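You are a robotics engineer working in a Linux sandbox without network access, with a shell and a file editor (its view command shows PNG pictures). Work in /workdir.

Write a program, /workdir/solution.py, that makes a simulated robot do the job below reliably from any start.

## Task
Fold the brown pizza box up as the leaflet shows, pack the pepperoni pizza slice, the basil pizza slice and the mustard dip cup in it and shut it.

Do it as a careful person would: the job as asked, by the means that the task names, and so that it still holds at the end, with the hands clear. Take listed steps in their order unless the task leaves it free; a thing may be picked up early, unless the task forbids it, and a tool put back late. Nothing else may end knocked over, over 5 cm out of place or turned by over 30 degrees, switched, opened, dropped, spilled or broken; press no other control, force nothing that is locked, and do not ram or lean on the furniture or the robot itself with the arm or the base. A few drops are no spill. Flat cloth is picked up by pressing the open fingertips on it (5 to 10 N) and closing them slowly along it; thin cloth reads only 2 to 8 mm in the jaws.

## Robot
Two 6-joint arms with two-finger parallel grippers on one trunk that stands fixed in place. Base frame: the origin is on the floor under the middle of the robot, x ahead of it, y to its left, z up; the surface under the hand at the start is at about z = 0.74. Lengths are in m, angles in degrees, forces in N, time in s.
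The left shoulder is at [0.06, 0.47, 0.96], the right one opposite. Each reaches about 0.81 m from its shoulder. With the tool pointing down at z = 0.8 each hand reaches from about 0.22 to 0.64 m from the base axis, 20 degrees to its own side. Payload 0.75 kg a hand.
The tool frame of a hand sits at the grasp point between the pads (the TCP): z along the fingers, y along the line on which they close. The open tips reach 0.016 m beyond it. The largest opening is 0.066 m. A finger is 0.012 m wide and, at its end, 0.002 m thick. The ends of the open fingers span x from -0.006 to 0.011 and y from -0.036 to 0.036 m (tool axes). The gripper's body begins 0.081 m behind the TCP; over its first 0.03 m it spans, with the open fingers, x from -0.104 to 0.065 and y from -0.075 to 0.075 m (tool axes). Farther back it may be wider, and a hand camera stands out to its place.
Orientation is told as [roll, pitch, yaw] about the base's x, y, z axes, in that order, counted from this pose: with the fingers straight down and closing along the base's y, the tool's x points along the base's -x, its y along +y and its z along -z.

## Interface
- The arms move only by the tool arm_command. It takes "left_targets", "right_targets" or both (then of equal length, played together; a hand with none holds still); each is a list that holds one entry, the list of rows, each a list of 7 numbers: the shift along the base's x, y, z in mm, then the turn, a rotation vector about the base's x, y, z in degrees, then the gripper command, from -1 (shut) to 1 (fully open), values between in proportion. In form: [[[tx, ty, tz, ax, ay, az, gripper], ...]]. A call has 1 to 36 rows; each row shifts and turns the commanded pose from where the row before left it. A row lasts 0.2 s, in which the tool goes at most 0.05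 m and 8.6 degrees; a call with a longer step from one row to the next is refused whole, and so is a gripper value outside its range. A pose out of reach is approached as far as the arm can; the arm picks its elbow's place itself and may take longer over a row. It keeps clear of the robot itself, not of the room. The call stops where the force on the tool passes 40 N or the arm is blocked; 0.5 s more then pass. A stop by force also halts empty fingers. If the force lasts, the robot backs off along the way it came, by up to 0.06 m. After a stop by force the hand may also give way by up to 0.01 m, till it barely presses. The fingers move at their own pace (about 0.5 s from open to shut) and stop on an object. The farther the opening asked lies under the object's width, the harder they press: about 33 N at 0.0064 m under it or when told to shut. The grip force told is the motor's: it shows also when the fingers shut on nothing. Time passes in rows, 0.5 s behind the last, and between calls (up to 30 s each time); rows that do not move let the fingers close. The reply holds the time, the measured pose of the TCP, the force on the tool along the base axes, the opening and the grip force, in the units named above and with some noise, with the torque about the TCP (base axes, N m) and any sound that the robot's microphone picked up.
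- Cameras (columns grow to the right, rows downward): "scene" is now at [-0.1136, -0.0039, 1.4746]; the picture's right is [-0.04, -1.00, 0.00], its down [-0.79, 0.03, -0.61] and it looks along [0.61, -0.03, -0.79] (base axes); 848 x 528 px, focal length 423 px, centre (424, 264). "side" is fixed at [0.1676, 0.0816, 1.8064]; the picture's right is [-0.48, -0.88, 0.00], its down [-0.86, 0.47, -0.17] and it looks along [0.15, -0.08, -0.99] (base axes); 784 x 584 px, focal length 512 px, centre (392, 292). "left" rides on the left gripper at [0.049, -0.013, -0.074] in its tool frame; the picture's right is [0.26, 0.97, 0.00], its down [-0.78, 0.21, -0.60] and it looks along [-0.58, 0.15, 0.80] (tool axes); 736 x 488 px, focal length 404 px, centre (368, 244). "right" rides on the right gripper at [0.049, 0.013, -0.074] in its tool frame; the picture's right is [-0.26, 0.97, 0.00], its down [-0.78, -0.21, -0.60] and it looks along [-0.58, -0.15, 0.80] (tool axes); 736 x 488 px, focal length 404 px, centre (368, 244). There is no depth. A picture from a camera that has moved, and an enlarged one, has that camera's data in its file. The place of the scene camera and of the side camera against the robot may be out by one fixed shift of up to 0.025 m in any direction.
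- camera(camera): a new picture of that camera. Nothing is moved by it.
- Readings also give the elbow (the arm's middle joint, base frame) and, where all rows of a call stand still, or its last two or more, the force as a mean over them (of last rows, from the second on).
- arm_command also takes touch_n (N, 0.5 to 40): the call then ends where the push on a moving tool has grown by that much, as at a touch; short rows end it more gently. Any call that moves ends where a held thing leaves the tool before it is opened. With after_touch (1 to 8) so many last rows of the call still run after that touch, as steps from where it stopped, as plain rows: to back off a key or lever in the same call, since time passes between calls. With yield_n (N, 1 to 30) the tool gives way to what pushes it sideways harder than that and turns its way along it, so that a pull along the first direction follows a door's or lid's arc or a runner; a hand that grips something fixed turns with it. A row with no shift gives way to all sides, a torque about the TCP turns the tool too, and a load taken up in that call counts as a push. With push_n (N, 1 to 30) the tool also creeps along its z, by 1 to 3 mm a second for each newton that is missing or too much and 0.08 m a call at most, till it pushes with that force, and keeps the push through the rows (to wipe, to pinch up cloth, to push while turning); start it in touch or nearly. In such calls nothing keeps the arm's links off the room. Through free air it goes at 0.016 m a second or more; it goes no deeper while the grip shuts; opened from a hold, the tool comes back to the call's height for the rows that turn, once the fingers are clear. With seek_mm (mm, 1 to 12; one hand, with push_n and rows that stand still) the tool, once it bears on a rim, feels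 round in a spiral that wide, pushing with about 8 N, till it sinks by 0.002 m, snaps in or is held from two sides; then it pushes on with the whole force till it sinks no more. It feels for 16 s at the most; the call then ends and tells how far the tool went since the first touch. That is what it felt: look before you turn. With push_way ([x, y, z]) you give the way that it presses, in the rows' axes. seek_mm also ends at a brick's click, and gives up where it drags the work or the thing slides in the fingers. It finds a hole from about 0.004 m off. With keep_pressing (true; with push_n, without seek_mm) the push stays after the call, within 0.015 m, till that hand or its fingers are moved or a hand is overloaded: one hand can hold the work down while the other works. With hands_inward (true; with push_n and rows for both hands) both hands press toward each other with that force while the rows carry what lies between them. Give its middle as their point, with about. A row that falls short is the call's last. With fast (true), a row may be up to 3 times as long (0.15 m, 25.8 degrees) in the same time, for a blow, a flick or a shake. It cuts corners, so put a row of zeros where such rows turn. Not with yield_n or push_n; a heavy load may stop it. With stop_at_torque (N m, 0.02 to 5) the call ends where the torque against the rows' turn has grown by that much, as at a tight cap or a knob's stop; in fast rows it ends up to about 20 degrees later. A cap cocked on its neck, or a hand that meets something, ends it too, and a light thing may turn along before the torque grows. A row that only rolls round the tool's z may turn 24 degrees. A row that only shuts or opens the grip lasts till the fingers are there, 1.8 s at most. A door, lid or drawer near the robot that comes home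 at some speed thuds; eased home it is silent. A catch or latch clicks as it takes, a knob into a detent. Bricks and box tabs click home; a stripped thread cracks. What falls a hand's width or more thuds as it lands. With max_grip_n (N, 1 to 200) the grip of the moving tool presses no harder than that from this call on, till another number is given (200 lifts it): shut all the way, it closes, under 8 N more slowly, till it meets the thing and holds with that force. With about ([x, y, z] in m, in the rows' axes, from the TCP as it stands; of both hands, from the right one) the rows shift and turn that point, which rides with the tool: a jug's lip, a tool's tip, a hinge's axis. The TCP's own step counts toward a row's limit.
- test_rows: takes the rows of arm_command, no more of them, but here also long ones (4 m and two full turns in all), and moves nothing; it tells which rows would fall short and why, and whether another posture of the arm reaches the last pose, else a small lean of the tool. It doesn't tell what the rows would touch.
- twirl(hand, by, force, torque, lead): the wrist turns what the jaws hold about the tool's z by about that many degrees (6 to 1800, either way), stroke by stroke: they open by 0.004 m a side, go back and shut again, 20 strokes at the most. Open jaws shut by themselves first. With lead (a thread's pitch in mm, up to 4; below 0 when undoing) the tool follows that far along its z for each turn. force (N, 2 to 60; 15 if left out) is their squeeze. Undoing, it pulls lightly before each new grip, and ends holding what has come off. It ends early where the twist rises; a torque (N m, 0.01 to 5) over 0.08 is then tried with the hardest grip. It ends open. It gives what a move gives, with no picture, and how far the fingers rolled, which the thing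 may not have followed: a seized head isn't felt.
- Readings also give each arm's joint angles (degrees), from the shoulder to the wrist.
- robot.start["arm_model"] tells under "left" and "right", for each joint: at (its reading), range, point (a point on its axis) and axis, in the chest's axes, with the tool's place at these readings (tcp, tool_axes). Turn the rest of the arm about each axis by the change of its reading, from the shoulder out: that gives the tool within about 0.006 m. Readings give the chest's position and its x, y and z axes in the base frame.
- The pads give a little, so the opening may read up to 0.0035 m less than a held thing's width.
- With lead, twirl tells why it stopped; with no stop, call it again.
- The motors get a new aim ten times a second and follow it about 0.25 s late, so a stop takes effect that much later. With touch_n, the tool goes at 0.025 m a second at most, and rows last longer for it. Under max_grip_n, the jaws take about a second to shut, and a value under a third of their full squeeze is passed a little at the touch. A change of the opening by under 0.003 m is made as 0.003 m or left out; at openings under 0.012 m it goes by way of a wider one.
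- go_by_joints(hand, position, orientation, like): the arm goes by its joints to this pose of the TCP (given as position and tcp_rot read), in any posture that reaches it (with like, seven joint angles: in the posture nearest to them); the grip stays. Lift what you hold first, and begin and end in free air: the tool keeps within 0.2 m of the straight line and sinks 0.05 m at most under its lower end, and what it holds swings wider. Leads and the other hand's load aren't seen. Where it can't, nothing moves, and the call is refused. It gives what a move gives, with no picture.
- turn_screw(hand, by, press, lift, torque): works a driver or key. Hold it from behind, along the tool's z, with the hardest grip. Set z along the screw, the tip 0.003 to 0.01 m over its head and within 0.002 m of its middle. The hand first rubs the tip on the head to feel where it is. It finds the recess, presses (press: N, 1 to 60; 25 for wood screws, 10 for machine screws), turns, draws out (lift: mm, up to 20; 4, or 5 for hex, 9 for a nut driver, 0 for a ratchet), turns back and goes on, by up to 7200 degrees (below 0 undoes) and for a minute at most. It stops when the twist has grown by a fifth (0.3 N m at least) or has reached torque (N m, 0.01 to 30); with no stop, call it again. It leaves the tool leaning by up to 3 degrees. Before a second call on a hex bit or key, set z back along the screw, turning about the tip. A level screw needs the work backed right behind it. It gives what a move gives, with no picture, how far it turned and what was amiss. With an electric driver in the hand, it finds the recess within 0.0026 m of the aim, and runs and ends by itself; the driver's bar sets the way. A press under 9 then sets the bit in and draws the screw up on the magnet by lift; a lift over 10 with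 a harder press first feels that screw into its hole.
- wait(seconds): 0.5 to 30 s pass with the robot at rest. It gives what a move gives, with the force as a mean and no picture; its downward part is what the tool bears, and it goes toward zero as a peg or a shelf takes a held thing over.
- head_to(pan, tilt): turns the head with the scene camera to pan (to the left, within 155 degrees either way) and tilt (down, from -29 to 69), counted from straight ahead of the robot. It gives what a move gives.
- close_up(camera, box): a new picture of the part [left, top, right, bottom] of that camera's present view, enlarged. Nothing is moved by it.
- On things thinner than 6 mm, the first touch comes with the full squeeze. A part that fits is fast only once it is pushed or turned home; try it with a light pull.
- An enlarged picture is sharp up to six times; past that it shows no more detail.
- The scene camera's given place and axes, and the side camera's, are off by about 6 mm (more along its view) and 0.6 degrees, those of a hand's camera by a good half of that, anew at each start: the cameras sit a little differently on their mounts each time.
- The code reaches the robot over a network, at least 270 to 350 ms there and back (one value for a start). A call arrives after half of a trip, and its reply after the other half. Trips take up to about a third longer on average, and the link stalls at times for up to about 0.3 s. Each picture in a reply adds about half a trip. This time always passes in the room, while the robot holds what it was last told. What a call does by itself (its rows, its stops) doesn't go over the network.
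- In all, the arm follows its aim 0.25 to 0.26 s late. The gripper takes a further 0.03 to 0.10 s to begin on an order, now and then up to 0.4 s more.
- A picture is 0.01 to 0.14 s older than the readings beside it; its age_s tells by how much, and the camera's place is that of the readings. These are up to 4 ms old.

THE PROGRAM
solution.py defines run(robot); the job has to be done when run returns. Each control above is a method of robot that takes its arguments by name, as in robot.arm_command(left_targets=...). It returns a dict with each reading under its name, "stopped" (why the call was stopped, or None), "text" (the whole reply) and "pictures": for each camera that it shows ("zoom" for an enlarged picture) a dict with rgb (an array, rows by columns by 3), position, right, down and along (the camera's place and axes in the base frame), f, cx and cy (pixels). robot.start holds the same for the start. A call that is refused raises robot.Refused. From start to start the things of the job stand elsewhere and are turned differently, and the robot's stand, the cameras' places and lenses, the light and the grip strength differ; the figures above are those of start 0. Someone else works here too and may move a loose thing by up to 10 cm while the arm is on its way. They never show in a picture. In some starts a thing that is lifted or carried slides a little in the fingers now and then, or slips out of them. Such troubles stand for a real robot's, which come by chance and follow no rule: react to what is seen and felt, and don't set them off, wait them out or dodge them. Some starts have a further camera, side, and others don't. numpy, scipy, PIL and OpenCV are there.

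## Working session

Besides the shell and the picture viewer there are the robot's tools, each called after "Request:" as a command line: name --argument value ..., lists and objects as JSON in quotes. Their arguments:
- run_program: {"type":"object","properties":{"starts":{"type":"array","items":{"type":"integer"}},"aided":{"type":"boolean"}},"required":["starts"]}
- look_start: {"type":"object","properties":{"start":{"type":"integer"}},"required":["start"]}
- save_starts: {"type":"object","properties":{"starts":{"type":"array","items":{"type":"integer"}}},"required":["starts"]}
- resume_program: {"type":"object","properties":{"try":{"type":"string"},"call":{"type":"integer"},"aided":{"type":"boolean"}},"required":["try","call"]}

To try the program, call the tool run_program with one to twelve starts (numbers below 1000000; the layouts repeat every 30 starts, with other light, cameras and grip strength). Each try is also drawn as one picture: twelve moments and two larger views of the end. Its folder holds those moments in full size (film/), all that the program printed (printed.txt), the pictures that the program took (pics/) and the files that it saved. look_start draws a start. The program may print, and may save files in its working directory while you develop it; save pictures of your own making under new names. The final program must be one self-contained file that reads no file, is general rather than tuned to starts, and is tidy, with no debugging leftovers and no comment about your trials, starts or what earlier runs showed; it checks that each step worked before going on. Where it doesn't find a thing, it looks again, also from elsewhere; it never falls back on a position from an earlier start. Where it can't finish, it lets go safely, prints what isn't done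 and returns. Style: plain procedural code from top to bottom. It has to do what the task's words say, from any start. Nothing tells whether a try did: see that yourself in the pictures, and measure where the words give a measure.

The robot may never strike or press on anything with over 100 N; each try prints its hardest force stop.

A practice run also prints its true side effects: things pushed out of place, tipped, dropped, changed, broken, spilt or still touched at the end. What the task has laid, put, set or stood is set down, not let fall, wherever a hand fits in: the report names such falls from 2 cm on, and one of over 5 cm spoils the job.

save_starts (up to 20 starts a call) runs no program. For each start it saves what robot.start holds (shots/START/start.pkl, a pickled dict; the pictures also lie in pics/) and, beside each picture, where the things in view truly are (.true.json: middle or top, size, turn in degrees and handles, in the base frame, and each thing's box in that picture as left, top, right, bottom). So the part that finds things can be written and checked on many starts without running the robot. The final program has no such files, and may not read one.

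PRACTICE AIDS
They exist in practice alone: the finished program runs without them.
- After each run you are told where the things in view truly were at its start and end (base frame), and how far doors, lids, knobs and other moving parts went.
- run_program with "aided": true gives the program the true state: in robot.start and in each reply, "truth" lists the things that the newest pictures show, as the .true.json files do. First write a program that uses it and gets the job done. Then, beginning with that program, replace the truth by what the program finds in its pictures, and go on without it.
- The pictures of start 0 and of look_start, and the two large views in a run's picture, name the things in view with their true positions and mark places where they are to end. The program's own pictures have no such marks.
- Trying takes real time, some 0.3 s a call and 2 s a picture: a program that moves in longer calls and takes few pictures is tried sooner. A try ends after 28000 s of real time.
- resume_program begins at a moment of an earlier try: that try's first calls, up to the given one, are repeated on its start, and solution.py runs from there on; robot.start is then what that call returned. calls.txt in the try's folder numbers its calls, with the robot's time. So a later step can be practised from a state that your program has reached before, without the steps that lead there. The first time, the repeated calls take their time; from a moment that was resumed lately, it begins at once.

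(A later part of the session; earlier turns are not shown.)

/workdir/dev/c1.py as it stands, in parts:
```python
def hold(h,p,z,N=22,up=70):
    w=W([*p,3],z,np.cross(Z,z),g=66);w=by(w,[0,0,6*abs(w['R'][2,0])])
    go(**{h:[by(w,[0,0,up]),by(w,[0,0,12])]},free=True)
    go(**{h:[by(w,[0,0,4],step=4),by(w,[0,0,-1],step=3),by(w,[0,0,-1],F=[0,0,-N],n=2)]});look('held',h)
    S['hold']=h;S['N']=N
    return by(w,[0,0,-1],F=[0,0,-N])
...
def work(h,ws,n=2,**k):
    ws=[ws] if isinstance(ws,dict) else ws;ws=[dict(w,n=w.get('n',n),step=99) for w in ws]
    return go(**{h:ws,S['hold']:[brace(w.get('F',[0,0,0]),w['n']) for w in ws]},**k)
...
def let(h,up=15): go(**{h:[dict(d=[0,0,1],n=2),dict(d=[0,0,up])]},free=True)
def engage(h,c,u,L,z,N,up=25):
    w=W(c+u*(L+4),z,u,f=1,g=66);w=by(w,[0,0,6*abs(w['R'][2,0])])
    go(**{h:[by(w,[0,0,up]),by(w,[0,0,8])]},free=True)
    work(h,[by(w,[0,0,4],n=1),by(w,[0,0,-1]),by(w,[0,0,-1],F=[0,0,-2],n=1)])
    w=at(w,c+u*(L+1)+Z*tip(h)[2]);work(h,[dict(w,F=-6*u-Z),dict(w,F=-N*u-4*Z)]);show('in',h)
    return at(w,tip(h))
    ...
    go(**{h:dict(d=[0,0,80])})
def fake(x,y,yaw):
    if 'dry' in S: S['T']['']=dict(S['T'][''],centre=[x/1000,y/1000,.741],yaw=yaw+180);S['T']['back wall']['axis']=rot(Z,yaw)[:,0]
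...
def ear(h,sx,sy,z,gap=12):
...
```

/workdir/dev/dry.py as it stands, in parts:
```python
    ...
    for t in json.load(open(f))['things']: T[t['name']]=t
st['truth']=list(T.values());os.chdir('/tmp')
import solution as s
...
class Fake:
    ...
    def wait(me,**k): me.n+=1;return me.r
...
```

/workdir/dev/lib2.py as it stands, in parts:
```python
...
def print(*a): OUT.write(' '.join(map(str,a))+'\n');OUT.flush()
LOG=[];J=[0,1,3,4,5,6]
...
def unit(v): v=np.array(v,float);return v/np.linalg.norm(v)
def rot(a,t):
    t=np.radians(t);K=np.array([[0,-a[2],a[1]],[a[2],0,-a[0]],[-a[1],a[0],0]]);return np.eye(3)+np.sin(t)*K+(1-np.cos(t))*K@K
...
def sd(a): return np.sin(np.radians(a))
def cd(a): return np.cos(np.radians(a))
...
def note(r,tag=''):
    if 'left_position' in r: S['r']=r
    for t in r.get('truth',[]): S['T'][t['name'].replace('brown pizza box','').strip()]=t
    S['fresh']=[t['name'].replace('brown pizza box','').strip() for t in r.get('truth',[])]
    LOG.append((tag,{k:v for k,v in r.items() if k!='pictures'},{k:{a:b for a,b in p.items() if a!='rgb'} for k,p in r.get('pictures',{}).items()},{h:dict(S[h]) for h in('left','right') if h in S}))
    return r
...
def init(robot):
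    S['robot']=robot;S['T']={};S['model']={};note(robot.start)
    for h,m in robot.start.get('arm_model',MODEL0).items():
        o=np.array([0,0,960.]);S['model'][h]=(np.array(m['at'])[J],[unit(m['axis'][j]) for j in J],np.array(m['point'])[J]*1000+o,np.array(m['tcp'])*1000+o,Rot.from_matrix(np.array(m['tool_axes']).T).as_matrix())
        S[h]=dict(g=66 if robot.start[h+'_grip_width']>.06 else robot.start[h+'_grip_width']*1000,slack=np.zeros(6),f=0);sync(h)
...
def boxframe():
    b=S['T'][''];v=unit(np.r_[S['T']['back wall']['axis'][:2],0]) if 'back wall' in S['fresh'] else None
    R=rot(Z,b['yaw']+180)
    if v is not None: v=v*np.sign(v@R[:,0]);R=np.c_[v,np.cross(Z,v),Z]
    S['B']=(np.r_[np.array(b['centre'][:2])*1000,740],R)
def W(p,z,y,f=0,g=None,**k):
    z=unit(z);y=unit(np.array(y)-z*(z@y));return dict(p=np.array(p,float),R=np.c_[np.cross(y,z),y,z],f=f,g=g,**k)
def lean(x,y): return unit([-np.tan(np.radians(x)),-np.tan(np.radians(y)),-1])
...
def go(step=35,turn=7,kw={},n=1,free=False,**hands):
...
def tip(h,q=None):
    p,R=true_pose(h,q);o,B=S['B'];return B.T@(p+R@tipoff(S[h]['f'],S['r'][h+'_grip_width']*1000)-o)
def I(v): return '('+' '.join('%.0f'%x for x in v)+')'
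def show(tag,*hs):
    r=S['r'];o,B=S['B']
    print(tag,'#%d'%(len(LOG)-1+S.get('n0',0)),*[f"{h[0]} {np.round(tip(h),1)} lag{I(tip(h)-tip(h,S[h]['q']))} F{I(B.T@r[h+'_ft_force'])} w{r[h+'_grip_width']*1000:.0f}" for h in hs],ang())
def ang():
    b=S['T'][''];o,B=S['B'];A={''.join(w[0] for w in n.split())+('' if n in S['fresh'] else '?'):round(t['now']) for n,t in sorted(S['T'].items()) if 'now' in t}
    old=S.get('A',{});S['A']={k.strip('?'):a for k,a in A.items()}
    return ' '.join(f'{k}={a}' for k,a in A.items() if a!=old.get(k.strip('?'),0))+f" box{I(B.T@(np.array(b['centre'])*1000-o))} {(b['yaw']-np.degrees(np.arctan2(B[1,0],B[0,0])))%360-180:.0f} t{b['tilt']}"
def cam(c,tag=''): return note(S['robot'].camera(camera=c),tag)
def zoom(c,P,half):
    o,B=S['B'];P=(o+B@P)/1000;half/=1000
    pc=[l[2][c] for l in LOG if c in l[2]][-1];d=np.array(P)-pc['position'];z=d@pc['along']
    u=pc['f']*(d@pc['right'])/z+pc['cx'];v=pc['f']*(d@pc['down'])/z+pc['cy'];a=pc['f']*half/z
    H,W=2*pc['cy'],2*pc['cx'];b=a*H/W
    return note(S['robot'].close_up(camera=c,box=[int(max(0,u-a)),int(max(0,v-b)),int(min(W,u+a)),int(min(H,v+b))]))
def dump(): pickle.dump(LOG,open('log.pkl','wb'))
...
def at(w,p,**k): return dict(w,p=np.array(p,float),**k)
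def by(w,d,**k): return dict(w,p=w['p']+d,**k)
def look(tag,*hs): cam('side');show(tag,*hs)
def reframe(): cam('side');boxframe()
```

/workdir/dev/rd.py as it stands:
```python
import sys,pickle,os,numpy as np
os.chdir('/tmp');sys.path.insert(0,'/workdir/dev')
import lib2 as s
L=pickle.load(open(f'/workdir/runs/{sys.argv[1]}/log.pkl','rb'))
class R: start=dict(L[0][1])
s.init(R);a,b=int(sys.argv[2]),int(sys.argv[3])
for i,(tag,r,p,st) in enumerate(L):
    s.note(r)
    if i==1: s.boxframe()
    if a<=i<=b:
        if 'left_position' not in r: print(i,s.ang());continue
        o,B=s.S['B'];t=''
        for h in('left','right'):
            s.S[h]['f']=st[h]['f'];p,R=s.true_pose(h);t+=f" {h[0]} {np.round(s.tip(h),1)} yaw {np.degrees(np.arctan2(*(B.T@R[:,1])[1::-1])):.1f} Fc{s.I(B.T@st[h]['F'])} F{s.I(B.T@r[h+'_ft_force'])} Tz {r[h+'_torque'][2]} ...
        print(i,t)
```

```bash
cd /workdir; ./o
```

```text
held #5 r [ 12.8 -26.9   4.3] lag(3 3 -1) F(-0 1 21) w66  box(0 0 1) 1 t0
in #9 l [-141.5   53.7    0.3] lag(1 -1 -0) F(-11 3 2) w66  box(0 -1 1) -0 t0
prised #14 l [-135.1   52.1   18.1] lag(2 -2 -2) F(-12 1 -4) w66 rs=2 box(2 -1 1) -1 t0
free #16 l [-151.2   50.8   19.9] lag(1 -1 0) F(2 -3 -2) w66  box(0 0 1) -0 t0
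in #19 l [-141.7   52.9    0.2] lag(1 -2 -0) F(-9 1 4) w66  box(0 0 1) -0 t0
45 #20 l [-114.6   54.7   34.4] lag(15 0 6) F(1 2 -3) w66 rs=3 box(0 0 1) -0 t0
75 #21 l [-91.5  55.4  44. ] lag(14 1 5) F(-2 2 2) w66  box(0 0 1) -0 t0
150 #23 l [-51.   69.4  11.1] lag(13 14 -10) F(-3 2 1) w66  box(0 0 1) -0 t0
rest #25 l [-112.6   53.3   37.8] lag(2 -1 0) F(2 -3 -2) w66  box(0 0 1) -0 t0
at [345.  69. 740.]
slid #29 r [  6.3 -27.5   4.4] lag(-1 1 -1) F(4 7 15) w66  box(0 0 1) 0 t0
held #34 r [ 10.5 -29.7   4.3] lag(1 0 -1) F(-1 -3 26) w66  box(1 0 1) 0 t0
in #38 l [141.7  60.7   1.8] lag(-1 1 0) F(17 -1 0) w66  box(-1 1 1) 0 t0
SLIP 6 #40 l [110.7  36.3   4.8] lag(-31 -24 -2) F(3 -2 0) w66  box(-2 1 1) 0 t0
in #45 l [143.3  59.7   1.8] lag(0 -0 0) F(16 -2 1) w66  box(0 0 1) -1 t0
STOP stopped in row 3 (right hand): the force on the tool passed its limit at 40 N (the readings are from after the stop); the commanded pose is now the measured one
4]
stops so far: 1, the hardest at 40 N
stopped in row 3 (right hand): the force on the tool passed its limit at 40 N (the readings are from after the stop); the commanded pose is now the measured one
stop #46 l [142.8  60.4   3. ] lag(-0 1 -4) F(-0 1 -0) w66 r [  9.4 -29.6   4.3] lag(-1 2 -1) F(-1 -3 4) w66 ls=1 box(0 0 1) 0 t0
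    return go(**{h:ws,S['hold']:[brace(w.get('F',[0,0,0]),w['n']) for w in ws]},**k)
  File "solution.py", line 96, in go
    print('STOP',r['stopped']);print(r['text'][-200:]);show('stop',*hands);dump();raise SystemError
                                                                                  ^^^^^^^^^^^^^^^^^
SystemError
```

```bash
cd /workdir; python dev/rd.py 022_start0 7 16; python dev/rd.py 022_start0 36 46; ls runs/022_start0/film | head -20
```

```text
7  l [-146.    56.    11.2] yaw -178.4 Fc(0 0 0) F(0 -1 1) Tz 0.06 r [ 12.9 -26.8   4.2] yaw -0.1 Fc(0 0 -22) F(-1 -1 25) Tz -0.12
8  l [-144.7   53.1    0.3] yaw -178.7 Fc(0 0 -2) F(-5 4 10) Tz -0.06 r [ 13.  -26.9   4.2] yaw -0.1 Fc(0 0 -22) F(0 1 23) Tz -0.13
9  l [-141.5   53.7    0.3] yaw -178.5 Fc(11 0 -4) F(-11 3 2) Tz -0.04 r [ 13.2 -27.2   4.1] yaw -0.1 Fc(-6 -0 -22) F(7 -1 28) Tz -0.01
10  l [-139.2   51.5    4.9] yaw -178.6 Fc(11 0 1) F(-11 -0 -4) Tz -0.08 r [ 13.9 -27.7   4.2] yaw -0.4 Fc(-6 -0 -22) F(8 3 24) Tz -0.28
11  l [-138.2   51.5   10.4] yaw -178.7 Fc(12 -0 2) F(-12 1 -5) Tz -0.05 r [ 14.  -27.7   4.2] yaw -0.4 Fc(-6 0 -22) F(9 2 23) Tz -0.29
12  l [-137.    51.8   13.2] yaw -178.9 Fc(12 -0 1) F(-13 1 -4) Tz -0.18 r [ 14.3 -28.2   4.3] yaw -0.4 Fc(-6 0 -22) F(8 -0 22) Tz -0.43
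13  l [-135.1   52.1   18.1] yaw -178.8 Fc(12 -0 0) F(-12 1 -4) Tz -0.1 r [ 14.4 -28.3   4.3] yaw -0.3 Fc(-6 0 -22) F(8 1 24) Tz -0.36
14 rs=2 box(2 -1 1) -1 t0
15  l [-148.1   52.9   19.9] yaw -178.5 Fc(0 0 0) F(2 -3 -2) Tz 0.05 r [ 14.2 -28.2   4.4] yaw -0.2 Fc(0 0 -22) F(0 0 24) Tz -0.21
16  box(2 -1 1) -1 t0
36  l [104.   60.9  11.1] yaw 178.7 Fc(0 0 0) F(1 -1 1) Tz -0.06 r [-31.9 -29.9   4.2] yaw 1.6 Fc(0 0 -22) F(-1 -3 30) Tz -0.18
37  l [102.5  62.5   1.7] yaw 178.9 Fc(0 0 -2) F(-5 4 8) Tz 0.06 r [-31.8 -29.9   4.2] yaw 1.5 Fc(0 0 -22) F(-2 -2 28) Tz -0.12
38  l [98.4 63.2  1.8] yaw 179.0 Fc(-11 -0 -4) F(17 -1 0) Tz 0.09 r [-32.2 -29.6   4.3] yaw 1.8 Fc(5 0 -22) F(-9 -5 30) Tz 0.11
39  l [67.8 38.2  4.8] yaw 174.9 Fc(-11 -0 1) F(3 -2 0) Tz 0.03 r [-32.9 -29.2   4.3] yaw 2.2 Fc(6 0 -22) F(-8 -4 29) Tz 0.42
40 rs=3 box(-44 0 1) 2 t0
41  l [90.8 63.1 26.5] yaw 178.4 Fc(0 0 0) F(4 -3 -2) Tz 0.07 r [-32.9 -29.3   4.2] yaw 2.2 Fc(0 0 -22) F(-2 -5 27) Tz 0.14
42  box(-44 0 1) 2 t0
43  l [98.1 67.3  7.2] yaw 179.9 Fc(0 0 0) F(-1 0 2) Tz -0.06 r [-32.9 -29.3   4.2] yaw 2.1 Fc(0 0 -22) F(-1 -5 30) Tz 0.19
44  l [99.6 66.2  1.7] yaw 179.9 Fc(0 0 -2) F(-2 1 7) Tz 0.01 r [-32.8 -29.3   4.2] yaw 2.1 Fc(0 0 -22) F(-1 -3 28) Tz 0.15
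45  l [96.6 65.8  1.8] yaw 179.9 Fc(-11 -0 -4) F(16 -1 1) Tz 0.17 r [-33.  -29.    4.4] yaw 2.2 Fc(5 0 -22) F(-9 -7 29) Tz 0.18
46  l [96.1 66.5  3. ] yaw 179.9 Fc(-11 -0 1) F(-0 1 -0) Tz -0.05 r [-33.6 -28.8   4.3] yaw 2.4 Fc(6 0 -22) F(-1 -3 4) Tz -0.04
00_0s.png
01_6s.png
02_12s.png
03_18s.png
04_23s.png
05_29s.png
06_41s.png
07_47s.png
08_53s.png
09_60s.png
10_66s.png
11_70s.png
```

```bash
cd /workdir; cat > dev/e9.py <<'E'
def both(N,top,y=20,lam=5,sl=10,up=70,hold=0):
    U={'left':X,'right':-X};w={}
    for h,u in U.items():
        a=W(u*147+y*Y,lean(lam*u[0],sl*u[0]),u,f=1,g=66);w[h]=by(a,[0,0,6*abs(a['R'][2,0])])
    go(**{h:[by(w[h],[0,0,up]),by(w[h],[0,0,8])] for h in U},free=True)
    go(**{h:[by(w[h],[0,0,4]),by(w[h],[0,0,-1],n=2),by(w[h],[0,0,-1],F=[0,0,-2])] for h in U});show('down',*U)
    for h,u in U.items(): w[h]=at(w[h],u*142+y*Y+Z*tip(h)[2])
    go(**{h:[dict(w[h],F=-7*U[h]-Z,n=2),dict(w[h],F=-N*U[h]-3*Z,n=3)] for h in U});look('in',*U)
    c={h:tip(h)-48*U[h] for h in U}
    def arc(h,a,N): u=U[h];r=u*cd(a)+Z*sd(a);t=Z*cd(a)-u*sd(a);return at(w[h],c[h]+48*r,F=-N*r+min(a/3,4.5)*t*(N>0))
    go(**{h:[arc(h,a,N) for a in [0]+list(range(0,top+1,3))] for h in U});look('up',*U)
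    if hold: note(S['robot'].wait(seconds=hold));look('held',*U)
    go(**{h:[dict(arc(h,top,0),n=4),by(arc(h,top,0),U[h]*10,n=2)] for h in U},free=True);reframe();show('free',*U)
def run(robot):
    init(robot);reframe()
    go(right=W([-140,-50,150],lean(0,-10),X),left=W([140,100,150],lean(0,10),X),free=True)
    both(22,12,hold=4)
    for i in range(4): both(22,12,up=15)
    both(22,30,up=15)
    dump()
E
cat dev/lib2.py dev/c1.py dev/e9.py > solution.py; python dev/dry.py
```

```text
left [31.1  6.2 39.1  0.1 71.2 33.8] [ 39.1  64.6  86.    8.9  88.7 119.2]
right [ 61.8  24.6  50.3  -2.5  58.7 -16.8] [70.  59.2 77.5  3.2 78.9 61.5]
52 calls 322 rows
```

Request:
run_program --starts '[0]' --aided true

```text
start 0: the program crashed; ended at 10 s after 5 calls; force stops 0; side effects: pizza box right side is still touched; picture: runs/023_start0/film.png
truly, at the start (base frame, m): brown pizza box middle [0.387, 0.065, 0.741], turned 176.0 degrees; pepperoni pizza slice middle [0.351, 0.388, 0.75], turned -86.0 degrees; brown pizza box inside top [0.386, 0.063, 0.743], turned 176.0 degrees; basil pizza slice middle [0.444, 0.413, 0.75], turned 85.0 degrees; mustard dip cup middle [0.506, -0.392, 0.754], turned 157.0 degrees; brown pizza box right back ear middle [0.259, -0.049, 0.741], turned to 0.0 degrees (shut 90.0, open 0.0); brown pizza box back wall middle [0.377, -0.058, 0.741], turned to -0.0 degrees (shut 90.0, open 0.0); brown pizza box right lid wing middle [0.26, -0.171, 0.741], turned to 0.0 degrees (shut 90.0, open 0.0); brown pizza box right side middle [0.269, 0.074, 0.741], turned to 0.0 degrees (shut 90.0, open 0.0); brown pizza box lid middle [0.368, -0.176, 0.741], turned to 0.0 degrees (shut 90.0, open 0.0); brown pizza box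 left back ear middle [0.495, -0.067, 0.741], turned to 0.0 degrees (shut 90.0, open 0.0); brown pizza box inner wall middle [0.4, 0.242, 0.741], turned to 0.0 degrees (shut 90.0, open 0.0); brown pizza box wall top middle [0.398, 0.215, 0.741], turned to -0.0 degrees (shut 90.0, open 0.0); brown pizza box front wall middle [0.396, 0.188, 0.741], turned to -0.0 degrees (shut 90.0, open 0.0); brown pizza box left lid wing middle [0.476, -0.188, 0.741], turned to 0.0 degrees (shut 90.0, open 0.0); brown pizza box lid flap middle [0.359, -0.289, 0.741], turned to 0.0 degrees (shut 90.0, open 0.0)
truly, at the end (base frame, m): brown pizza box middle [0.388, 0.066, 0.742], turned 176.0 degrees; pepperoni pizza slice middle [0.351, 0.388, 0.75], turned -86.0 degrees; brown pizza box inside top [0.388, 0.064, 0.743], turned 176.0 degrees; basil pizza slice middle [0.444, 0.413, 0.75], turned 85.0 degrees; mustard dip cup middle [0.506, -0.392, 0.754], turned 157.0 degrees; brown pizza box right side middle [0.27, 0.075, 0.742], turned to -0.0 degrees (shut 90.0, open 0.0); brown pizza box left side middle [0.506, 0.057, 0.742], turned to -0.0 degrees (shut 90.0, open 0.0); brown pizza box left front ear middle [0.515, 0.182, 0.742], turned to 0.0 degrees (shut 90.0, open 0.0); brown pizza box right front ear middle [0.28, 0.199, 0.742], turned to 0.0 degrees (shut 90.0, open 0.0); brown pizza box right back ear middle [0.261, -0.047, 0.742], turned to 0.0 degrees (shut 90.0, open 0.0); brown pizza box front wall middle [0.398, 0.189, 0.742], turned to 0.0 degrees (shut 90.0, open 0.0); brown pizza box left back ear middle [0.496, -0.065, 0.742], turned to 0.0 degrees (shut 90.0, open 0.0); brown pizza box wall top middle [0.4, 0.216, 0.742], turned to 0.0 degrees (shut 90.0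, open 0.0); brown pizza box back wall middle [0.379, -0.057, 0.742], turned to -0.0 degrees (shut 90.0, open 0.0); brown pizza box inner wall middle [0.402, 0.243, 0.742], turned to -0.0 degrees (shut 90.0, open 0.0); pizza box leaflet middle [0.731, -0.038, 0.873], turned -99.0 degrees
truly, parts that move: brown pizza box right back ear turns from 90 (shut) to 0 (open) degrees: 0 at the start, 0 to 0 on the way, 0 at the end; brown pizza box back wall turns from 90 (shut) to 0 (open) degrees: -0 at the start, -0 to -0 on the way, -0 at the end; brown pizza box right lid wing turns from 90 (shut) to 0 (open) degrees: 0 at the start, 0 to 0 on the way, 0 at the end; brown pizza box right side turns from 90 (shut) to 0 (open) degrees: 0 at the start, 0 to 0 on the way, -0 at the end; brown pizza box lid turns from 90 (shut) to 0 (open) degrees: 0 at the start, 0 to 0 on the way, 0 at the end; brown pizza box left back ear turns from 90 (shut) to 0 (open) degrees: 0 at the start, 0 to 0 on the way, 0 at the end; brown pizza box inner wall turns from 90 (shut) to 0 (open) degrees: 0 at the start, 0 to 0 on the way, -0 at the end; brown pizza box wall top turns from 90 (shut) to 0 (open) degrees: -0 at the start, -0 to -0 on the way, 0 at the end
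Traceback (most recent call last):
  File "solution.py", line 222, in run
    both(22,12,hold=4)
    ~~~~^^^^^^^^^^^^^^
  File "solution.py", line 213, in both
    go(**{h:[dict(w[h],F=-7*U[h]-Z,n=2),dict(w[h],F=-N*U[h]-3*Z,n=3)] for h in U});look('in',*U)
    ~~^^^^^^^^^^^^^^^^^^^^^^^^^^^^^^^^^^^^^^^^^^^^^^^^^^^^^^^^^^^^^^^^^^^^^^^^^^^^
  File "solution.py", line 96, in go
    print('STOP',r['stopped']);print(r['text'][-200:]);show('stop',*hands);dump();raise SystemError
                                                                                  ^^^^^^^^^^^^^^^^^
SystemError
```

```bash
cd /workdir; ./o
```

```text
down #4 l [150.4  18.8   1.9] lag(3 -1 2) F(-7 4 6) w66 r [-146.9   22.    -0.2] lag(0 2 -0) F(-1 -6 3) w66  box(0 0 1) 1 t0
STOP stopped in row 5 (right hand): the arm was blocked (hand on something outside); the commanded pose is now the measured one
0.0, 1.0, 0.0], [0.0, 0.0, 1.0]]
head pan, tilt: [-2.4, 52.4]
stops so far: 1
stopped in row 5 (right hand): the arm was blocked (hand on something outside); the commanded pose is now the measured one
stop #5 l [144.2  22.3   3.9] lag(2 2 2) F(-5 3 1) w66 r [-141.2   19.6   -0. ] lag(1 -0 0) F(0 -1 -0) w66  box(1 1 2) 1 t0
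    ~~^^^^^^^^^^^^^^^^^^^^^^^^^^^^^^^^^^^^^^^^^^^^^^^^^^^^^^^^^^^^^^^^^^^^^^^^^^^^
  File "solution.py", line 96, in go
    print('STOP',r['stopped']);print(r['text'][-200:]);show('stop',*hands);dump();raise SystemError
                                                                                  ^^^^^^^^^^^^^^^^^
SystemError
```

```bash
cd /workdir; cat > /tmp/q.py <<'E'
import sys,pickle,os,numpy as np
os.chdir('/tmp');sys.path.insert(0,'/workdir/dev')
import lib2 as s
for run in sys.argv[1:]:
    L=pickle.load(open(f'/workdir/runs/{run}/log.pkl','rb'));best={}
    for i,(tag,r,p,st) in enumerate(L):
        if 'left_position' not in r or not st: continue
        for h in st:
            d=st[h]['cmd'][0]-np.array(r[h+'_position'])*1000
            best[(i,h)]=(round(np.linalg.norm(d)),d.round(),st[h]['F'].round(),r['stopped'] and r['stopped'][:50])
    print(run);[print(k,*v) for k,v in sorted(best.items(),key=lambda x:-x[1][0])[:4]]
E
python /tmp/q.py 023_start0 022_start0 019_start0 021_start0; cat runs/023_start0/calls.txt | cut -c1-300
```

```text
023_start0
(5, 'right') 135 [123. -53.  13.] [22. -2. -3.] stopped in row 5 (right hand): the arm was blocked
(5, 'left') 88 [-72. -50.  -2.] [-22.   2.  -3.] stopped in row 5 (right hand): the arm was blocked
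(2, 'right') 10 [0. 5. 9.] [0. 0. 0.] None
(2, 'left') 9 [ 3. -2.  8.] [0. 0. 0.] None
022_start0
(12, 'right') 58 [-45.  -3. -36.] [ -6.   0. -22.] None
(13, 'right') 58 [-46.  -3. -36.] [ -6.   0. -22.] None
(11, 'right') 57 [-44.  -4. -36.] [ -6.   0. -22.] None
(10, 'right') 56 [-43.  -4. -35.] [ -6.   0. -22.] None
019_start0
(10, 'right') 58 [-45.  -3. -36.] [ -6.   0. -22.] None
(9, 'right') 54 [-41.  -5. -36.] [ -5.   0. -22.] None
(16, 'right') 48 [-33.  -8. -35.] [ -3.   0. -22.] None
(17, 'right') 46 [-30.  -9. -34.] [ -3.   0. -22.] None
021_start0
(108, 'right') 66 [-53.  -1. -39.] [ -6.   1. -24.] None
(114, 'right') 66 [-53.  -1. -39.] [ -6.   1. -24.] None
(120, 'right') 66 [-54.  -1. -39.] [ -6.   1. -24.] None
(126, 'right') 66 [-54.  -0. -39.] [ -6.   1. -24.] None
1 0.2 s camera
2 3.8 s arm_command
3 5.8 s arm_command
4 7.5 s arm_command
5 9.5 s arm_command
```

```bash
cd /workdir; cat > dev/e9.py <<'E'
def tool(u,lam,sl,yaw):
    v=rot(Z,yaw)@u;y=v*cd(lam)-Z*sd(lam);z=-Z*cd(lam)-v*sd(lam);x=np.cross(y,z);x*=np.sign(x[1])
    return z*cd(sl)-x*sd(sl),y
def trial(h,sx,y,N,lam,sl,yaw,top=12):
    boxframe()
    u=sx*X;L=48;c=np.array([sx*94,y,0.]);w=W(c+u*(L+4),*tool(u,lam,sl,yaw),f=1,g=66);w=by(w,[0,0,6*abs(w['R'][2,0])])
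    go(**{h:[by(w,[0,0,15]),by(w,[0,0,8])]},free=True)
    work(h,[by(w,[0,0,4],n=1),by(w,[0,0,-1]),by(w,[0,0,-1],F=[0,0,-2],n=1)])
    w=at(w,c+u*(L+1)+Z*tip(h)[2])
    work(h,[dict(w,F=-6*u-Z),dict(w,F=-N*u-2*Z)])
    a=tip(h);Fa=S['r'][h+'_ft_force'];c=tip(h)-u*L
    def arc(a,N): r=u*cd(a)+Z*sd(a);t=Z*cd(a)-u*sd(a);return at(w,c+L*r,F=-N*r+min(a/3,4.5)*t)
    n=('right side','left side')[sx>0];out=[]
    work(h,[arc(a,N) for a in (0,1,3,6,9,12)],1)
    for i in range(2):
        cam('side');out+=[np.round(tip(h)-a,1),I(S['r'][h+'_ft_force']),'slip %.1f'%(tip(h)[2]-a[2]-48*sd(S['T'][n]['now']))]
        if i==0: note(S['robot'].wait(seconds=2))
    print(N,lam,sl,yaw,'in',a,I(Fa),*out,I(S['r'][S['hold']+'_ft_force']),ang()[-20:])
    work(h,[dict(arc(12,0),F=[0,0,0])],3)
def run(robot):
    init(robot);reframe()
    go(right=W([-40,-150,150],lean(0,-20),X),left=W([100,200,150],lean(0,20),X),free=True)
    w=hold('right',[-20,10],lean(0,-29),19)
    go(left=W([146,40,70],lean(5,10),X,f=1));reframe()
    for i in range(3):
        for a in ((11,5,10,0),(11,5,10,10),(11,5,10,-10),(11,10,10,0)):
            trial('left',1,40,*a)
    dump()
E
cat dev/lib2.py dev/c1.py dev/e9.py > solution.py; python dev/dry.py; python - <<'E'
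import os;os.chdir('/tmp');import sys;sys.path.insert(0,'/workdir')
from solution import *
import builtins
for yaw in(0,10,-10):
    w=W([0,0,0],*tool(X,5,10,yaw));R=w['R'];x=R[:,0]*np.sign(-R[2,0]);builtins.print(yaw,np.round(R.T*100),'low corner',np.round(6*x*10))
E
```

```text
0 [[ -2.  98. -17.]
 [100.  -0.  -9.]
 [ -9. -17. -98.]] low corner [ -1.  59. -10.]
10 [[-19.  97. -17.]
 [ 98.  17.  -9.]
 [ -5. -19. -98.]] low corner [-11.  58. -10.]
-10 [[ 16.  97. -17.]
 [ 98. -17.  -9.]
 [-11. -16. -98.]] low corner [  9.  58. -10.]Traceback (most recent call last):
  File "/workdir/dev/dry.py", line 36, in <module>
    f=Fake();s.S['trace']={};s.S['dry']=1;s.run(f)
                                          ~~~~~^^^
  File "/workdir/solution.py", line 232, in run
    trial('left',1,40,*a)
    ~~~~~^^^^^^^^^^^^^^^^
  File "/workdir/solution.py", line 221, in trial
    cam('side');out+=[np.round(tip(h)-a,1),I(S['r'][h+'_ft_force']),'slip %.1f'%(tip(h)[2]-a[2]-48*sd(S['T'][n]['now']))]
                                                                                                      ~~~~~~^^^
KeyError: 'left side'
```

```bash
cd /workdir; sed -i "s/^st\['truth'\]=list(T.values())/for k in ('left side','right side','lid','front wall','inner wall','wall top','back wall'): T.setdefault('brown pizza box '+k,dict(name='brown pizza box '+k,now=0,axis=[1,0,0]))\nst['truth']=list(T.values())/" dev/dry.py; python dev/dry.py
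```

```text
HIT call 16 gap 24 row 3 low 742 (146 40 9) (-20 10 5)
HIT call 17 gap 24 row 1 low 739 (146 40 0) (-20 10 5)
HIT call 18 gap 21 row 2 low 739 (143 40 0) (-20 10 5)
HIT call 19 gap 21 row 6 low 739 (142 40 10) (-20 10 5)
HIT call 23 gap 21 row 0 low 742 (142 40 10) (-20 10 5)
HIT call 24 gap 21 row 0 low 742 (146 40 9) (-20 10 5)
HIT call 48 gap 24 row 3 low 742 (146 40 9) (-20 10 5)
HIT call 49 gap 24 row 1 low 739 (146 40 0) (-20 10 5)
HIT call 50 gap 21 row 2 low 739 (143 40 0) (-20 10 5)
HIT call 51 gap 21 row 6 low 739 (142 40 10) (-20 10 5)
HIT call 55 gap 21 row 0 low 742 (142 40 10) (-20 10 5)
HIT call 56 gap 21 row 0 low 742 (146 40 9) (-20 10 5)
HIT call 80 gap 24 row 3 low 742 (146 40 9) (-20 10 5)
HIT call 81 gap 24 row 1 low 739 (146 40 0) (-20 10 5)
HIT call 82 gap 21 row 2 low 739 (143 40 0) (-20 10 5)
HIT call 83 gap 21 row 6 low 739 (142 40 10) (-20 10 5)
HIT call 87 gap 21 row 0 low 742 (142 40 10) (-20 10 5)
HIT call 88 gap 21 row 0 low 742 (146 40 9) (-20 10 5)
left [18.1  6.2 38.4  0.1 65.5 33.8] [ 37.7  66.   86.7  18.7  88.7 126.7]
right [49.1 17.7 66.6 -0.  36.5 61.5] [ 61.8  54.   99.1  24.4  78.9 139.3]
103 calls 494 rows
```

Request:
run_program --starts '[0]' --aided true

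```text
start 0: the program ran to its end; ended at 155 s after 103 calls; force stops 0; side effects: pizza box is still touched; pizza box left side is still touched; picture: runs/024_start0/film.png
truly, at the start (base frame, m): brown pizza box middle [0.387, 0.065, 0.741], turned 176.0 degrees; pepperoni pizza slice middle [0.351, 0.388, 0.75], turned -86.0 degrees; brown pizza box inside top [0.386, 0.063, 0.743], turned 176.0 degrees; basil pizza slice middle [0.444, 0.413, 0.75], turned 85.0 degrees; mustard dip cup middle [0.506, -0.392, 0.754], turned 157.0 degrees; brown pizza box right back ear middle [0.259, -0.049, 0.741], turned to 0.0 degrees (shut 90.0, open 0.0); brown pizza box back wall middle [0.377, -0.058, 0.741], turned to -0.0 degrees (shut 90.0, open 0.0); brown pizza box right lid wing middle [0.26, -0.171, 0.741], turned to 0.0 degrees (shut 90.0, open 0.0); brown pizza box right side middle [0.269, 0.074, 0.741], turned to 0.0 degrees (shut 90.0, open 0.0); brown pizza box lid middle [0.368, -0.176, 0.741], turned to 0.0 degrees (shut 90.0, open 0.0); brown pizza box left back ear middle [0.495, -0.067, 0.741], turned to 0.0 degrees (shut 90.0, open 0.0); brown pizza box inner wall middle [0.4, 0.242, 0.741], turned to 0.0 degrees (shut 90.0, open 0.0); brown pizza box wall top middle [0.398, 0.215, 0.741], turned to -0.0 degrees (shut 90.0, open 0.0); brown pizza box front wall middle [0.396, 0.188, 0.741], turned to -0.0 degrees (shut 90.0, open 0.0); brown pizza box left lid wing middle [0.476, -0.188, 0.741], turned to 0.0 degrees (shut 90.0, open 0.0); brown pizza box lid flap middle [0.359, -0.289, 0.741], turned to 0.0 degrees (shut 90.0, open 0.0)
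truly, at the end (base frame, m): brown pizza box middle [0.378, 0.069, 0.741], turned 179.0 degrees; pepperoni pizza slice middle [0.351, 0.388, 0.75], turned -86.0 degrees; brown pizza box inside top [0.378, 0.068, 0.743], turned 179.0 degrees; basil pizza slice middle [0.444, 0.413, 0.75], turned 85.0 degrees; mustard dip cup middle [0.506, -0.392, 0.754], turned 157.0 degrees; brown pizza box left side middle [0.495, 0.066, 0.749], turned to 17.7 degrees (shut 90.0, open 0.0); brown pizza box left front ear middle [0.498, 0.191, 0.749], turned to 0.0 degrees (shut 90.0, open 0.0); brown pizza box right side middle [0.259, 0.072, 0.742], turned to 0.0 degrees (shut 90.0, open 0.0); brown pizza box front wall middle [0.381, 0.193, 0.742], turned to 0.0 degrees (shut 90.0, open 0.0); brown pizza box back wall middle [0.375, -0.054, 0.741], turned to 0.0 degrees (shut 90.0, open 0.0); brown pizza box wall top middle [0.381, 0.22, 0.742], turned to -0.0 degrees (shut 90.0, open 0.0); brown pizza box right front ear middle [0.263, 0.197, 0.742], turned to 0.0 degrees (shut 90.0, open 0.0); brown pizza box right back ear middle [0.257, -0.05, 0.742], turned to 0.1 degrees (shut 90.0, open 0.0); brown pizza box left back ear middle [0.491, -0.056, 0.749], turned to 0.0 degrees (shut 90.0, open 0.0); brown pizza box inner wall middle [0.382, 0.247, 0.742], turned to -0.0 degrees (shut 90.0, open 0.0); brown pizza box lid middle [0.372, -0.172, 0.741], turned to -0.0 degrees (shut 90.0, open 0.0)
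truly, parts that move: brown pizza box right back ear turns from 90 (shut) to 0 (open) degrees: 0 at the start, 0 to 0.1 on the way, 0.1 at the end; brown pizza box back wall turns from 90 (shut) to 0 (open) degrees: -0 at the start, -0 to -0 on the way, 0 at the end; brown pizza box right lid wing turns from 90 (shut) to 0 (open) degrees: 0 at the start, 0 to 0 on the way, 0 at the end; brown pizza box right side turns from 90 (shut) to 0 (open) degrees: 0 at the start, 0 to 0 on the way, 0 at the end; brown pizza box lid turns from 90 (shut) to 0 (open) degrees: 0 at the start, 0 to 0 on the way, -0 at the end; brown pizza box left back ear turns from 90 (shut) to 0 (open) degrees: 0 at the start, 0 to 0 on the way, 0 at the end; brown pizza box inner wall turns from 90 (shut) to 0 (open) degrees: 0 at the start, 0 to 0 on the way, -0 at the end; brown pizza box wall top turns from 90 (shut) to 0 (open) degrees: -0 at the start, -0 to -0 on the way, -0 at the end
```

```bash
cd /workdir; ./o
```

```text
held #5 r [-19.   12.6   4.2] lag(1 3 -1) F(0 -0 20) w66  box(0 0 1) 1 t0
11 5 10 0 in [142.6  39.8   1.6] (16 -4 -2) [-4.6  3.1  5.6] (14 -2 -4) slip -0.1 [-4.8  3.2  6.7] (17 -3 -4) slip -0.2 (-8 -3 22) =8 box(-4 -0 1) 2 t0
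11 5 10 10 in [143.1  38.9   1.5] (20 -5 -1) [-2.9  1.7  7.6] (17 -4 -3) slip -0.6 [-2.9  1.9  8.3] (17 -2 -4) slip -0.6 (-10 -3 25) =11 box(-2 1 1) 0 t0
11 5 10 -10 in [143.2  40.8   1.4] (20 -5 -0) [-34.2 -26.8   3.2] (4 -4 -1) slip 3.2 [-35.4 -27.4   3.6] (3 -3 -1) slip 3.6 (-7 -1 24) s=0 box(0 0 1) -0 t0
11 10 10 0 in [143.1  38.9   1.9] (19 -5 -1) [-1.3  0.6  9.3] (20 -5 -5) slip -0.3 [-1.5  0.7  9.8] (19 -4 -4) slip -0.3 (-7 -0 24) 12 box(-0 1 1) -0 t0
11 5 10 0 in [142.7  39.7   2. ] (18 -5 -2) [-1.9  1.1 10.4] (18 -4 -5) slip -0.7 [-2.2  1.1 11.1] (17 -3 -5) slip -0.5 (-9 -2 24) 14 box(-1 -0 1) 0 t0
11 5 10 10 in [143.   39.8   1.8] (20 -6 0) [-1.7  1.   8.2] (19 -4 -4) slip -1.0 [-2.   1.4  9.2] (20 -4 -4) slip -0.4 (-10 -3 25) =12 box(-2 1 1) 0 t0
11 5 10 -10 in [144.   41.8   1.5] (16 -2 -2) [-35.6 -27.5   2.8] (4 -4 -3) slip 2.8 [-36.2 -27.5   3.5] (5 -3 -3) slip 3.5 (-8 -2 22) s=0 box(1 0 1) -0 t0
11 10 10 0 in [142.5  38.4   1.8] (17 -2 -2) [-1.2  1.   9.3] (20 -6 -4) slip -0.2 [-1.6  0.9  9.8] (18 -4 -3) slip -0.3 (-10 -3 24) 12 box(-1 1 1) -0 t0
11 5 10 0 in [142.6  38.7   5.5] (20 -6 -2) [-3.1  0.1 13.2] (16 -4 -3) slip -5.0 [-3.5  0.2 14.9] (12 -0 -3) slip -4.2 (-10 -6 25) s=24 box(0 0 1) 1 t0
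11 5 10 10 in [142.6  39.8   1.8] (20 -4 -1) [-2.7  0.1 10.6] (16 -3 -2) slip -6.8 [-2.9  0.  11.2] (17 -2 -2) slip -6.8 (-11 -5 26) s=22 box(0 0 1) 1 t0
11 5 10 -10 in [142.2  37.4   1.9] (18 -5 -1) [-2.4  0.1  9.2] (16 -3 -3) slip -8.9 [-2.8  0.2 10.1] (16 -2 -2) slip -8.5 (-10 -6 26) s=23 box(0 0 1) 1 t0
11 10 10 0 in [140.8  38.1   2.2] (11 0 -0) [-2.3  0.3  9.3] (15 -3 -2) slip -8.1 [-2.8  0.1 10. ] (16 -2 -2) slip -8.1 (-10 -4 26) s=22 box(0 0 1) 1 t0
```

```bash
cd /workdir; python - <<'E'
s=open('dev/c1.py').read()
a=s.index('def engage');b=s.index('def fake')
new='''def tool(u,lam,sl):
    "sl: vector along the edge, the way and angle by which the body leans"
    a=np.linalg.norm(sl);e=unit(sl);v=u*cd(10)+e*sd(10);y=v*cd(lam)-Z*sd(lam);z=-Z*cd(lam)-v*sd(lam);x=np.cross(y,z);x*=np.sign(x@e)
    return z*cd(a)-x*sd(a),y
def engage(h,c,u,L,zy,N,up=25):
    w=W(c+u*(L+6),*zy,f=1,g=66);w=by(w,[0,0,6*abs(w['R'][2,0])])
    go(**{h:[by(w,[0,0,up]),by(w,[0,0,8])]},free=True)
    work(h,[by(w,[0,0,4],n=1),by(w,[0,0,-1]),by(w,[0,0,-1],F=[0,0,-2],n=1)])
    w=at(w,c+u*(L+1)+Z*tip(h)[2]);work(h,[dict(w,F=-6*u-Z),dict(w,F=-N*u-2*Z)]);show('in',h)
    return at(w,tip(h))
def prise(h,c,u,L,zy,N=11,top=30,up=70,T=4.5):
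    c0=c
    for k in range(4):
        w=engage(h,c0,u,L,zy,N,up if k==0 else 25);c=w['p']-u*L
        def arc(a,N): r=u*cd(a)+Z*sd(a);t=Z*cd(a)-u*sd(a);return at(w,c+L*r,F=-N*r+min(a/13,1)*T*t)
        work(h,[arc(a,N) for a in [0,1]+list(range(3,top+1,3))],1);ok=(tip(h)-arc(top,N)['p'])@u>-8 or 'dry' in S
        look('prised' if ok else 'SLIP',h)
        if ok: break
        work(h,[by(arc(top,0),Z*10,F=[0,0,0])],4);reframe()
    work(h,[dict(arc(top,0),F=[0,0,0]),by(arc(top,0),u*14,F=[0,0,0])],3);reframe();show('free',h)
def side(h,sx,y,zy,tops):
    u=sx*X;prise(h,np.array([sx*94,y-25,0.]),u,48,zy);c=np.array([sx*94,y,0.])
    w=engage(h,c,u,48,zy,6);c=c+Z*1.5;zz=w['R'][:,2]
    def arc(a,k=1):
        r=u*cd(a)+Z*sd(a);t=Z*cd(a)-u*sd(a);m=np.interp(a,[70,85],[0,1]);o=np.interp(a,[15,50,80,130],[8,8,10,12]);f=min(15,90-a)
        return at(w,c+(48-o*m)*r-1.5*t+o*(1-m)*zz,F=k*np.interp(a,[12,25,60,130],[7,8,5.5,5.5])*(Z*sd(f)-u*cd(f)))
    work(h,[arc(a) for a in range(14,47,4)],1);show('45',h)
    work(h,[arc(a) for a in range(50,76,5)],1);show('75',h)
    work(h,[arc(b) for b in np.linspace(80,135,8)]+[dict(arc(tops),F=arc(tops)['F']*3,n=3)],1);look(tops,h)
    work(h,[arc(135)]+[arc(b,k) for b,k in zip(np.linspace(130,65,6),np.linspace(1,0,6))],1);look('rest',h)
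    go(**{h:dict(d=[0,0,60])})
'''
open('dev/c1.py','w').write(s[:a]+new+s[b:])
E
cat > dev/e7.py <<'E'
def run(robot):
    init(robot);reframe()
    go(right=W([-40,-150,150],lean(0,-20),X),left=W([0,200,150],lean(0,20),X),free=True)
    w=hold('right',[0,-22],lean(0,-29),19);reframe()
    side('left',-1,55,tool(-X,6,8*Y),150)
    go(left=dict(d=[60,50,20]))
    side('left',1,55,tool(X,5,10*Y),150)
    reframe();print('=== sides',len(LOG)-1)
    ear('left',1,1,lean(0,12),14)
    ear('left',-1,1,lean(0,8),10)
    let('right',90);go(right=dict(d=[0,-130,20]));print('=== front ears',len(LOG)-1)
    hold('left',[0,30],lean(0,25),15,90);reframe()
    ear('right',1,-1,lean(0,-12),12)
    ear('right',-1,-1,lean(0,-8),12)
    let('left',90);go(left=dict(d=[0,130,40]),right=dict(d=[0,-130,40]));look('end');zoom('scene',[0,0,0],200);print('=== ears',len(LOG)-1)
    dump()
E
cat dev/lib2.py dev/c1.py dev/e7.py > solution.py; python dev/dry.py
```

```text
HIT call 19 gap 12 row 11 low 742 (-64 55 21) (-0 -22 5)
HIT call 21 gap 12 row 0 low 742 (-115 54 36) (-0 -22 5)
HIT call 37 gap 13 row 11 low 742 (64 55 21) (-0 -22 5)
HIT call 39 gap 13 row 0 low 742 (115 53 36) (-0 -22 5)
left [21.5  6.2 45.  -0.4 26.6 33.8] [ 60.3  61.6 126.   34.8  88.7 131.9]
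right [39.3  5.5 23.2 -0.  34.9 61.5] [ 66.7  67.1 117.3  32.7  84.7 160.9]
92 calls 695 rows
```

```bash
cd /workdir; python - <<'E'
s=open('dev/c1.py').read()
s=s.replace("def tool(u,lam,sl):","def tool(u,lam,sl,yaw=10):").replace("v=u*cd(10)+e*sd(10)","v=u*cd(yaw)+e*sd(yaw)")
s=s.replace("def side(h,sx,y,zy,tops):\n    u=sx*X;prise(h,np.array([sx*94,y-25,0.]),u,48,zy)","def side(h,sx,y,lam,sl,tops):\n    u=sx*X;prise(h,np.array([sx*94,y-25,0.]),u,48,tool(u,lam,sl))").replace("w=engage(h,c,u,48,zy,6)","w=engage(h,c,u,48,tool(u,lam+3,sl,0),6)")
open('dev/c1.py','w').write(s)
s=open('dev/e7.py').read()
s=s.replace("tool(-X,6,8*Y)","6,8*Y").replace("tool(X,5,10*Y)","5,10*Y")
open('dev/e7.py','w').write(s)
E
cat dev/lib2.py dev/c1.py dev/e7.py > solution.py; python dev/dry.py
```

```text
HIT call 19 gap 16 row 11 low 742 (-64 55 21) (-0 -22 5)
HIT call 21 gap 16 row 0 low 742 (-114 54 36) (-0 -22 5)
HIT call 37 gap 19 row 11 low 742 (64 55 21) (-0 -22 5)
HIT call 39 gap 19 row 0 low 742 (114 53 36) (-0 -22 5)
left [21.5  6.2 45.  -9.1 23.3 33.8] [ 60.3  61.8 126.   34.8  88.7 147.4]
right [39.3  5.5 23.2 -0.  34.9 61.5] [ 66.7  67.1 117.3  32.7  84.7 160.9]
92 calls 698 rows
```

Request:
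run_program --starts '[0]' --aided true

```text
start 0: the program crashed; ended at 125 s after 77 calls; force stops 1, the hardest at 44 N; side effects: pizza box is still touched; pizza box right front ear is still touched; picture: runs/025_start0/film.png
truly, at the start (base frame, m): brown pizza box middle [0.387, 0.065, 0.741], turned 176.0 degrees; pepperoni pizza slice middle [0.351, 0.388, 0.75], turned -86.0 degrees; brown pizza box inside top [0.386, 0.063, 0.743], turned 176.0 degrees; basil pizza slice middle [0.444, 0.413, 0.75], turned 85.0 degrees; mustard dip cup middle [0.506, -0.392, 0.754], turned 157.0 degrees; brown pizza box right back ear middle [0.259, -0.049, 0.741], turned to 0.0 degrees (shut 90.0, open 0.0); brown pizza box back wall middle [0.377, -0.058, 0.741], turned to -0.0 degrees (shut 90.0, open 0.0); brown pizza box right lid wing middle [0.26, -0.171, 0.741], turned to 0.0 degrees (shut 90.0, open 0.0); brown pizza box right side middle [0.269, 0.074, 0.741], turned to 0.0 degrees (shut 90.0, open 0.0); brown pizza box lid middle [0.368, -0.176, 0.741], turned to 0.0 degrees (shut 90.0, open 0.0); brown pizza box left back ear middle [0.495, -0.067, 0.741], turned to 0.0 degrees (shut 90.0, open 0.0); brown pizza box inner wall middle [0.4, 0.242, 0.741], turned to 0.0 degrees (shut 90.0, open 0.0); brown pizza box wall top middle [0.398, 0.215, 0.741], turned to -0.0 degrees (shut 90.0, open 0.0); brown pizza box front wall middle [0.396, 0.188, 0.741], turned to -0.0 degrees (shut 90.0, open 0.0); brown pizza box left lid wing middle [0.476, -0.188, 0.741], turned to 0.0 degrees (shut 90.0, open 0.0); brown pizza box lid flap middle [0.359, -0.289, 0.741], turned to 0.0 degrees (shut 90.0, open 0.0)
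truly, at the end (base frame, m): brown pizza box middle [0.403, 0.057, 0.744], turned 175.0 degrees; pepperoni pizza slice middle [0.351, 0.388, 0.75], turned -86.0 degrees; brown pizza box inside top [0.403, 0.056, 0.746], turned 175.0 degrees; basil pizza slice middle [0.444, 0.413, 0.75], turned 85.0 degrees; mustard dip cup middle [0.506, -0.392, 0.754], turned 157.0 degrees; brown pizza box right front ear middle [0.34, 0.187, 0.765], turned to 17.9 degrees (shut 90.0, open 0.0); brown pizza box right side middle [0.32, 0.064, 0.766], turned to 115.7 degrees (shut 90.0, open 0.0); brown pizza box back wall middle [0.392, -0.065, 0.741], turned to 1.6 degrees (shut 90.0, open 0.0); brown pizza box front wall middle [0.415, 0.18, 0.744], turned to -7.7 degrees (shut 90.0, open 0.0); brown pizza box wall top middle [0.417, 0.207, 0.742], turned to 3.5 degrees (shut 90.0, open 0.0); brown pizza box inner wall middle [0.42, 0.234, 0.741], turned to 2.7 degrees (shut 90.0, open 0.0); brown pizza box left side middle [0.521, 0.046, 0.745], turned to 1.2 degrees (shut 90.0, open 0.0); brown pizza box right back ear middle [0.303, -0.056, 0.765], turned to -14.1 degrees (shut 90.0, open 0.0); brown pizza box left back ear middle [0.509, -0.076, 0.742], turned to 1.4 degrees (shut 90.0, open 0.0); brown pizza box left front ear middle [0.532, 0.171, 0.748], turned to 0.0 degrees (shut 90.0, open 0.0); brown pizza box lid middle [0.381, -0.183, 0.742], turned to -0.0 degrees (shut 90.0, open 0.0)
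truly, parts that move: brown pizza box right back ear turns from 90 (shut) to 0 (open) degrees: 0 at the start, -26.3 to 0 on the way, -14.1 at the end; brown pizza box back wall turns from 90 (shut) to 0 (open) degrees: -0 at the start, -0 to 1.6 on the way, 1.6 at the end; brown pizza box right lid wing turns from 90 (shut) to 0 (open) degrees: 0 at the start, 0 to 0 on the way, 0 at the end; brown pizza box right side turns from 90 (shut) to 0 (open) degrees: 0 at the start, 0 to 146.6 on the way, 115.7 at the end; brown pizza box lid turns from 90 (shut) to 0 (open) degrees: 0 at the start, 0 to 0 on the way, -0 at the end; brown pizza box left back ear turns from 90 (shut) to 0 (open) degrees: 0 at the start, 0 to 1.4 on the way, 1.4 at the end; brown pizza box inner wall turns from 90 (shut) to 0 (open) degrees: 0 at the start, 0 to 2.7 on the way, 2.7 at the end; brown pizza box wall top turns from 90 (shut) to 0 (open) degrees: -0 at the start, -0 to 3.6 on the way, 3.5 at the end
Traceback (most recent call last):
  File "solution.py", line 216, in run
    ear('left',-1,1,lean(0,8),10)
    ~~~^^^^^^^^^^^^^^^^^^^^^^^^^^
  File "solution.py", line 188, in ear
    work(h,[arc(a,1.2) for a in range(100,131,10)]+[arc(a,.6) for a in (140,150,160)],1);look('160',h)
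    ~~~~^^^^^^^^^^^^^^^^^^^^^^^^^^^^^^^^^^^^^^^^^^^^^^^^^^^^^^^^^^^^^^^^^^^^^^^^^^^^^^^^
  File "solution.py", line 136, in work
    return go(**{h:ws,S['hold']:[brace(w.get('F',[0,0,0]),w['n']) for w in ws]},**k)
  File "solution.py", line 96, in go
    print('STOP',r['stopped']);print(r['text'][-200:]);show('stop',*hands);dump();raise SystemError
                                                                                  ^^^^^^^^^^^^^^^^^
SystemError
```

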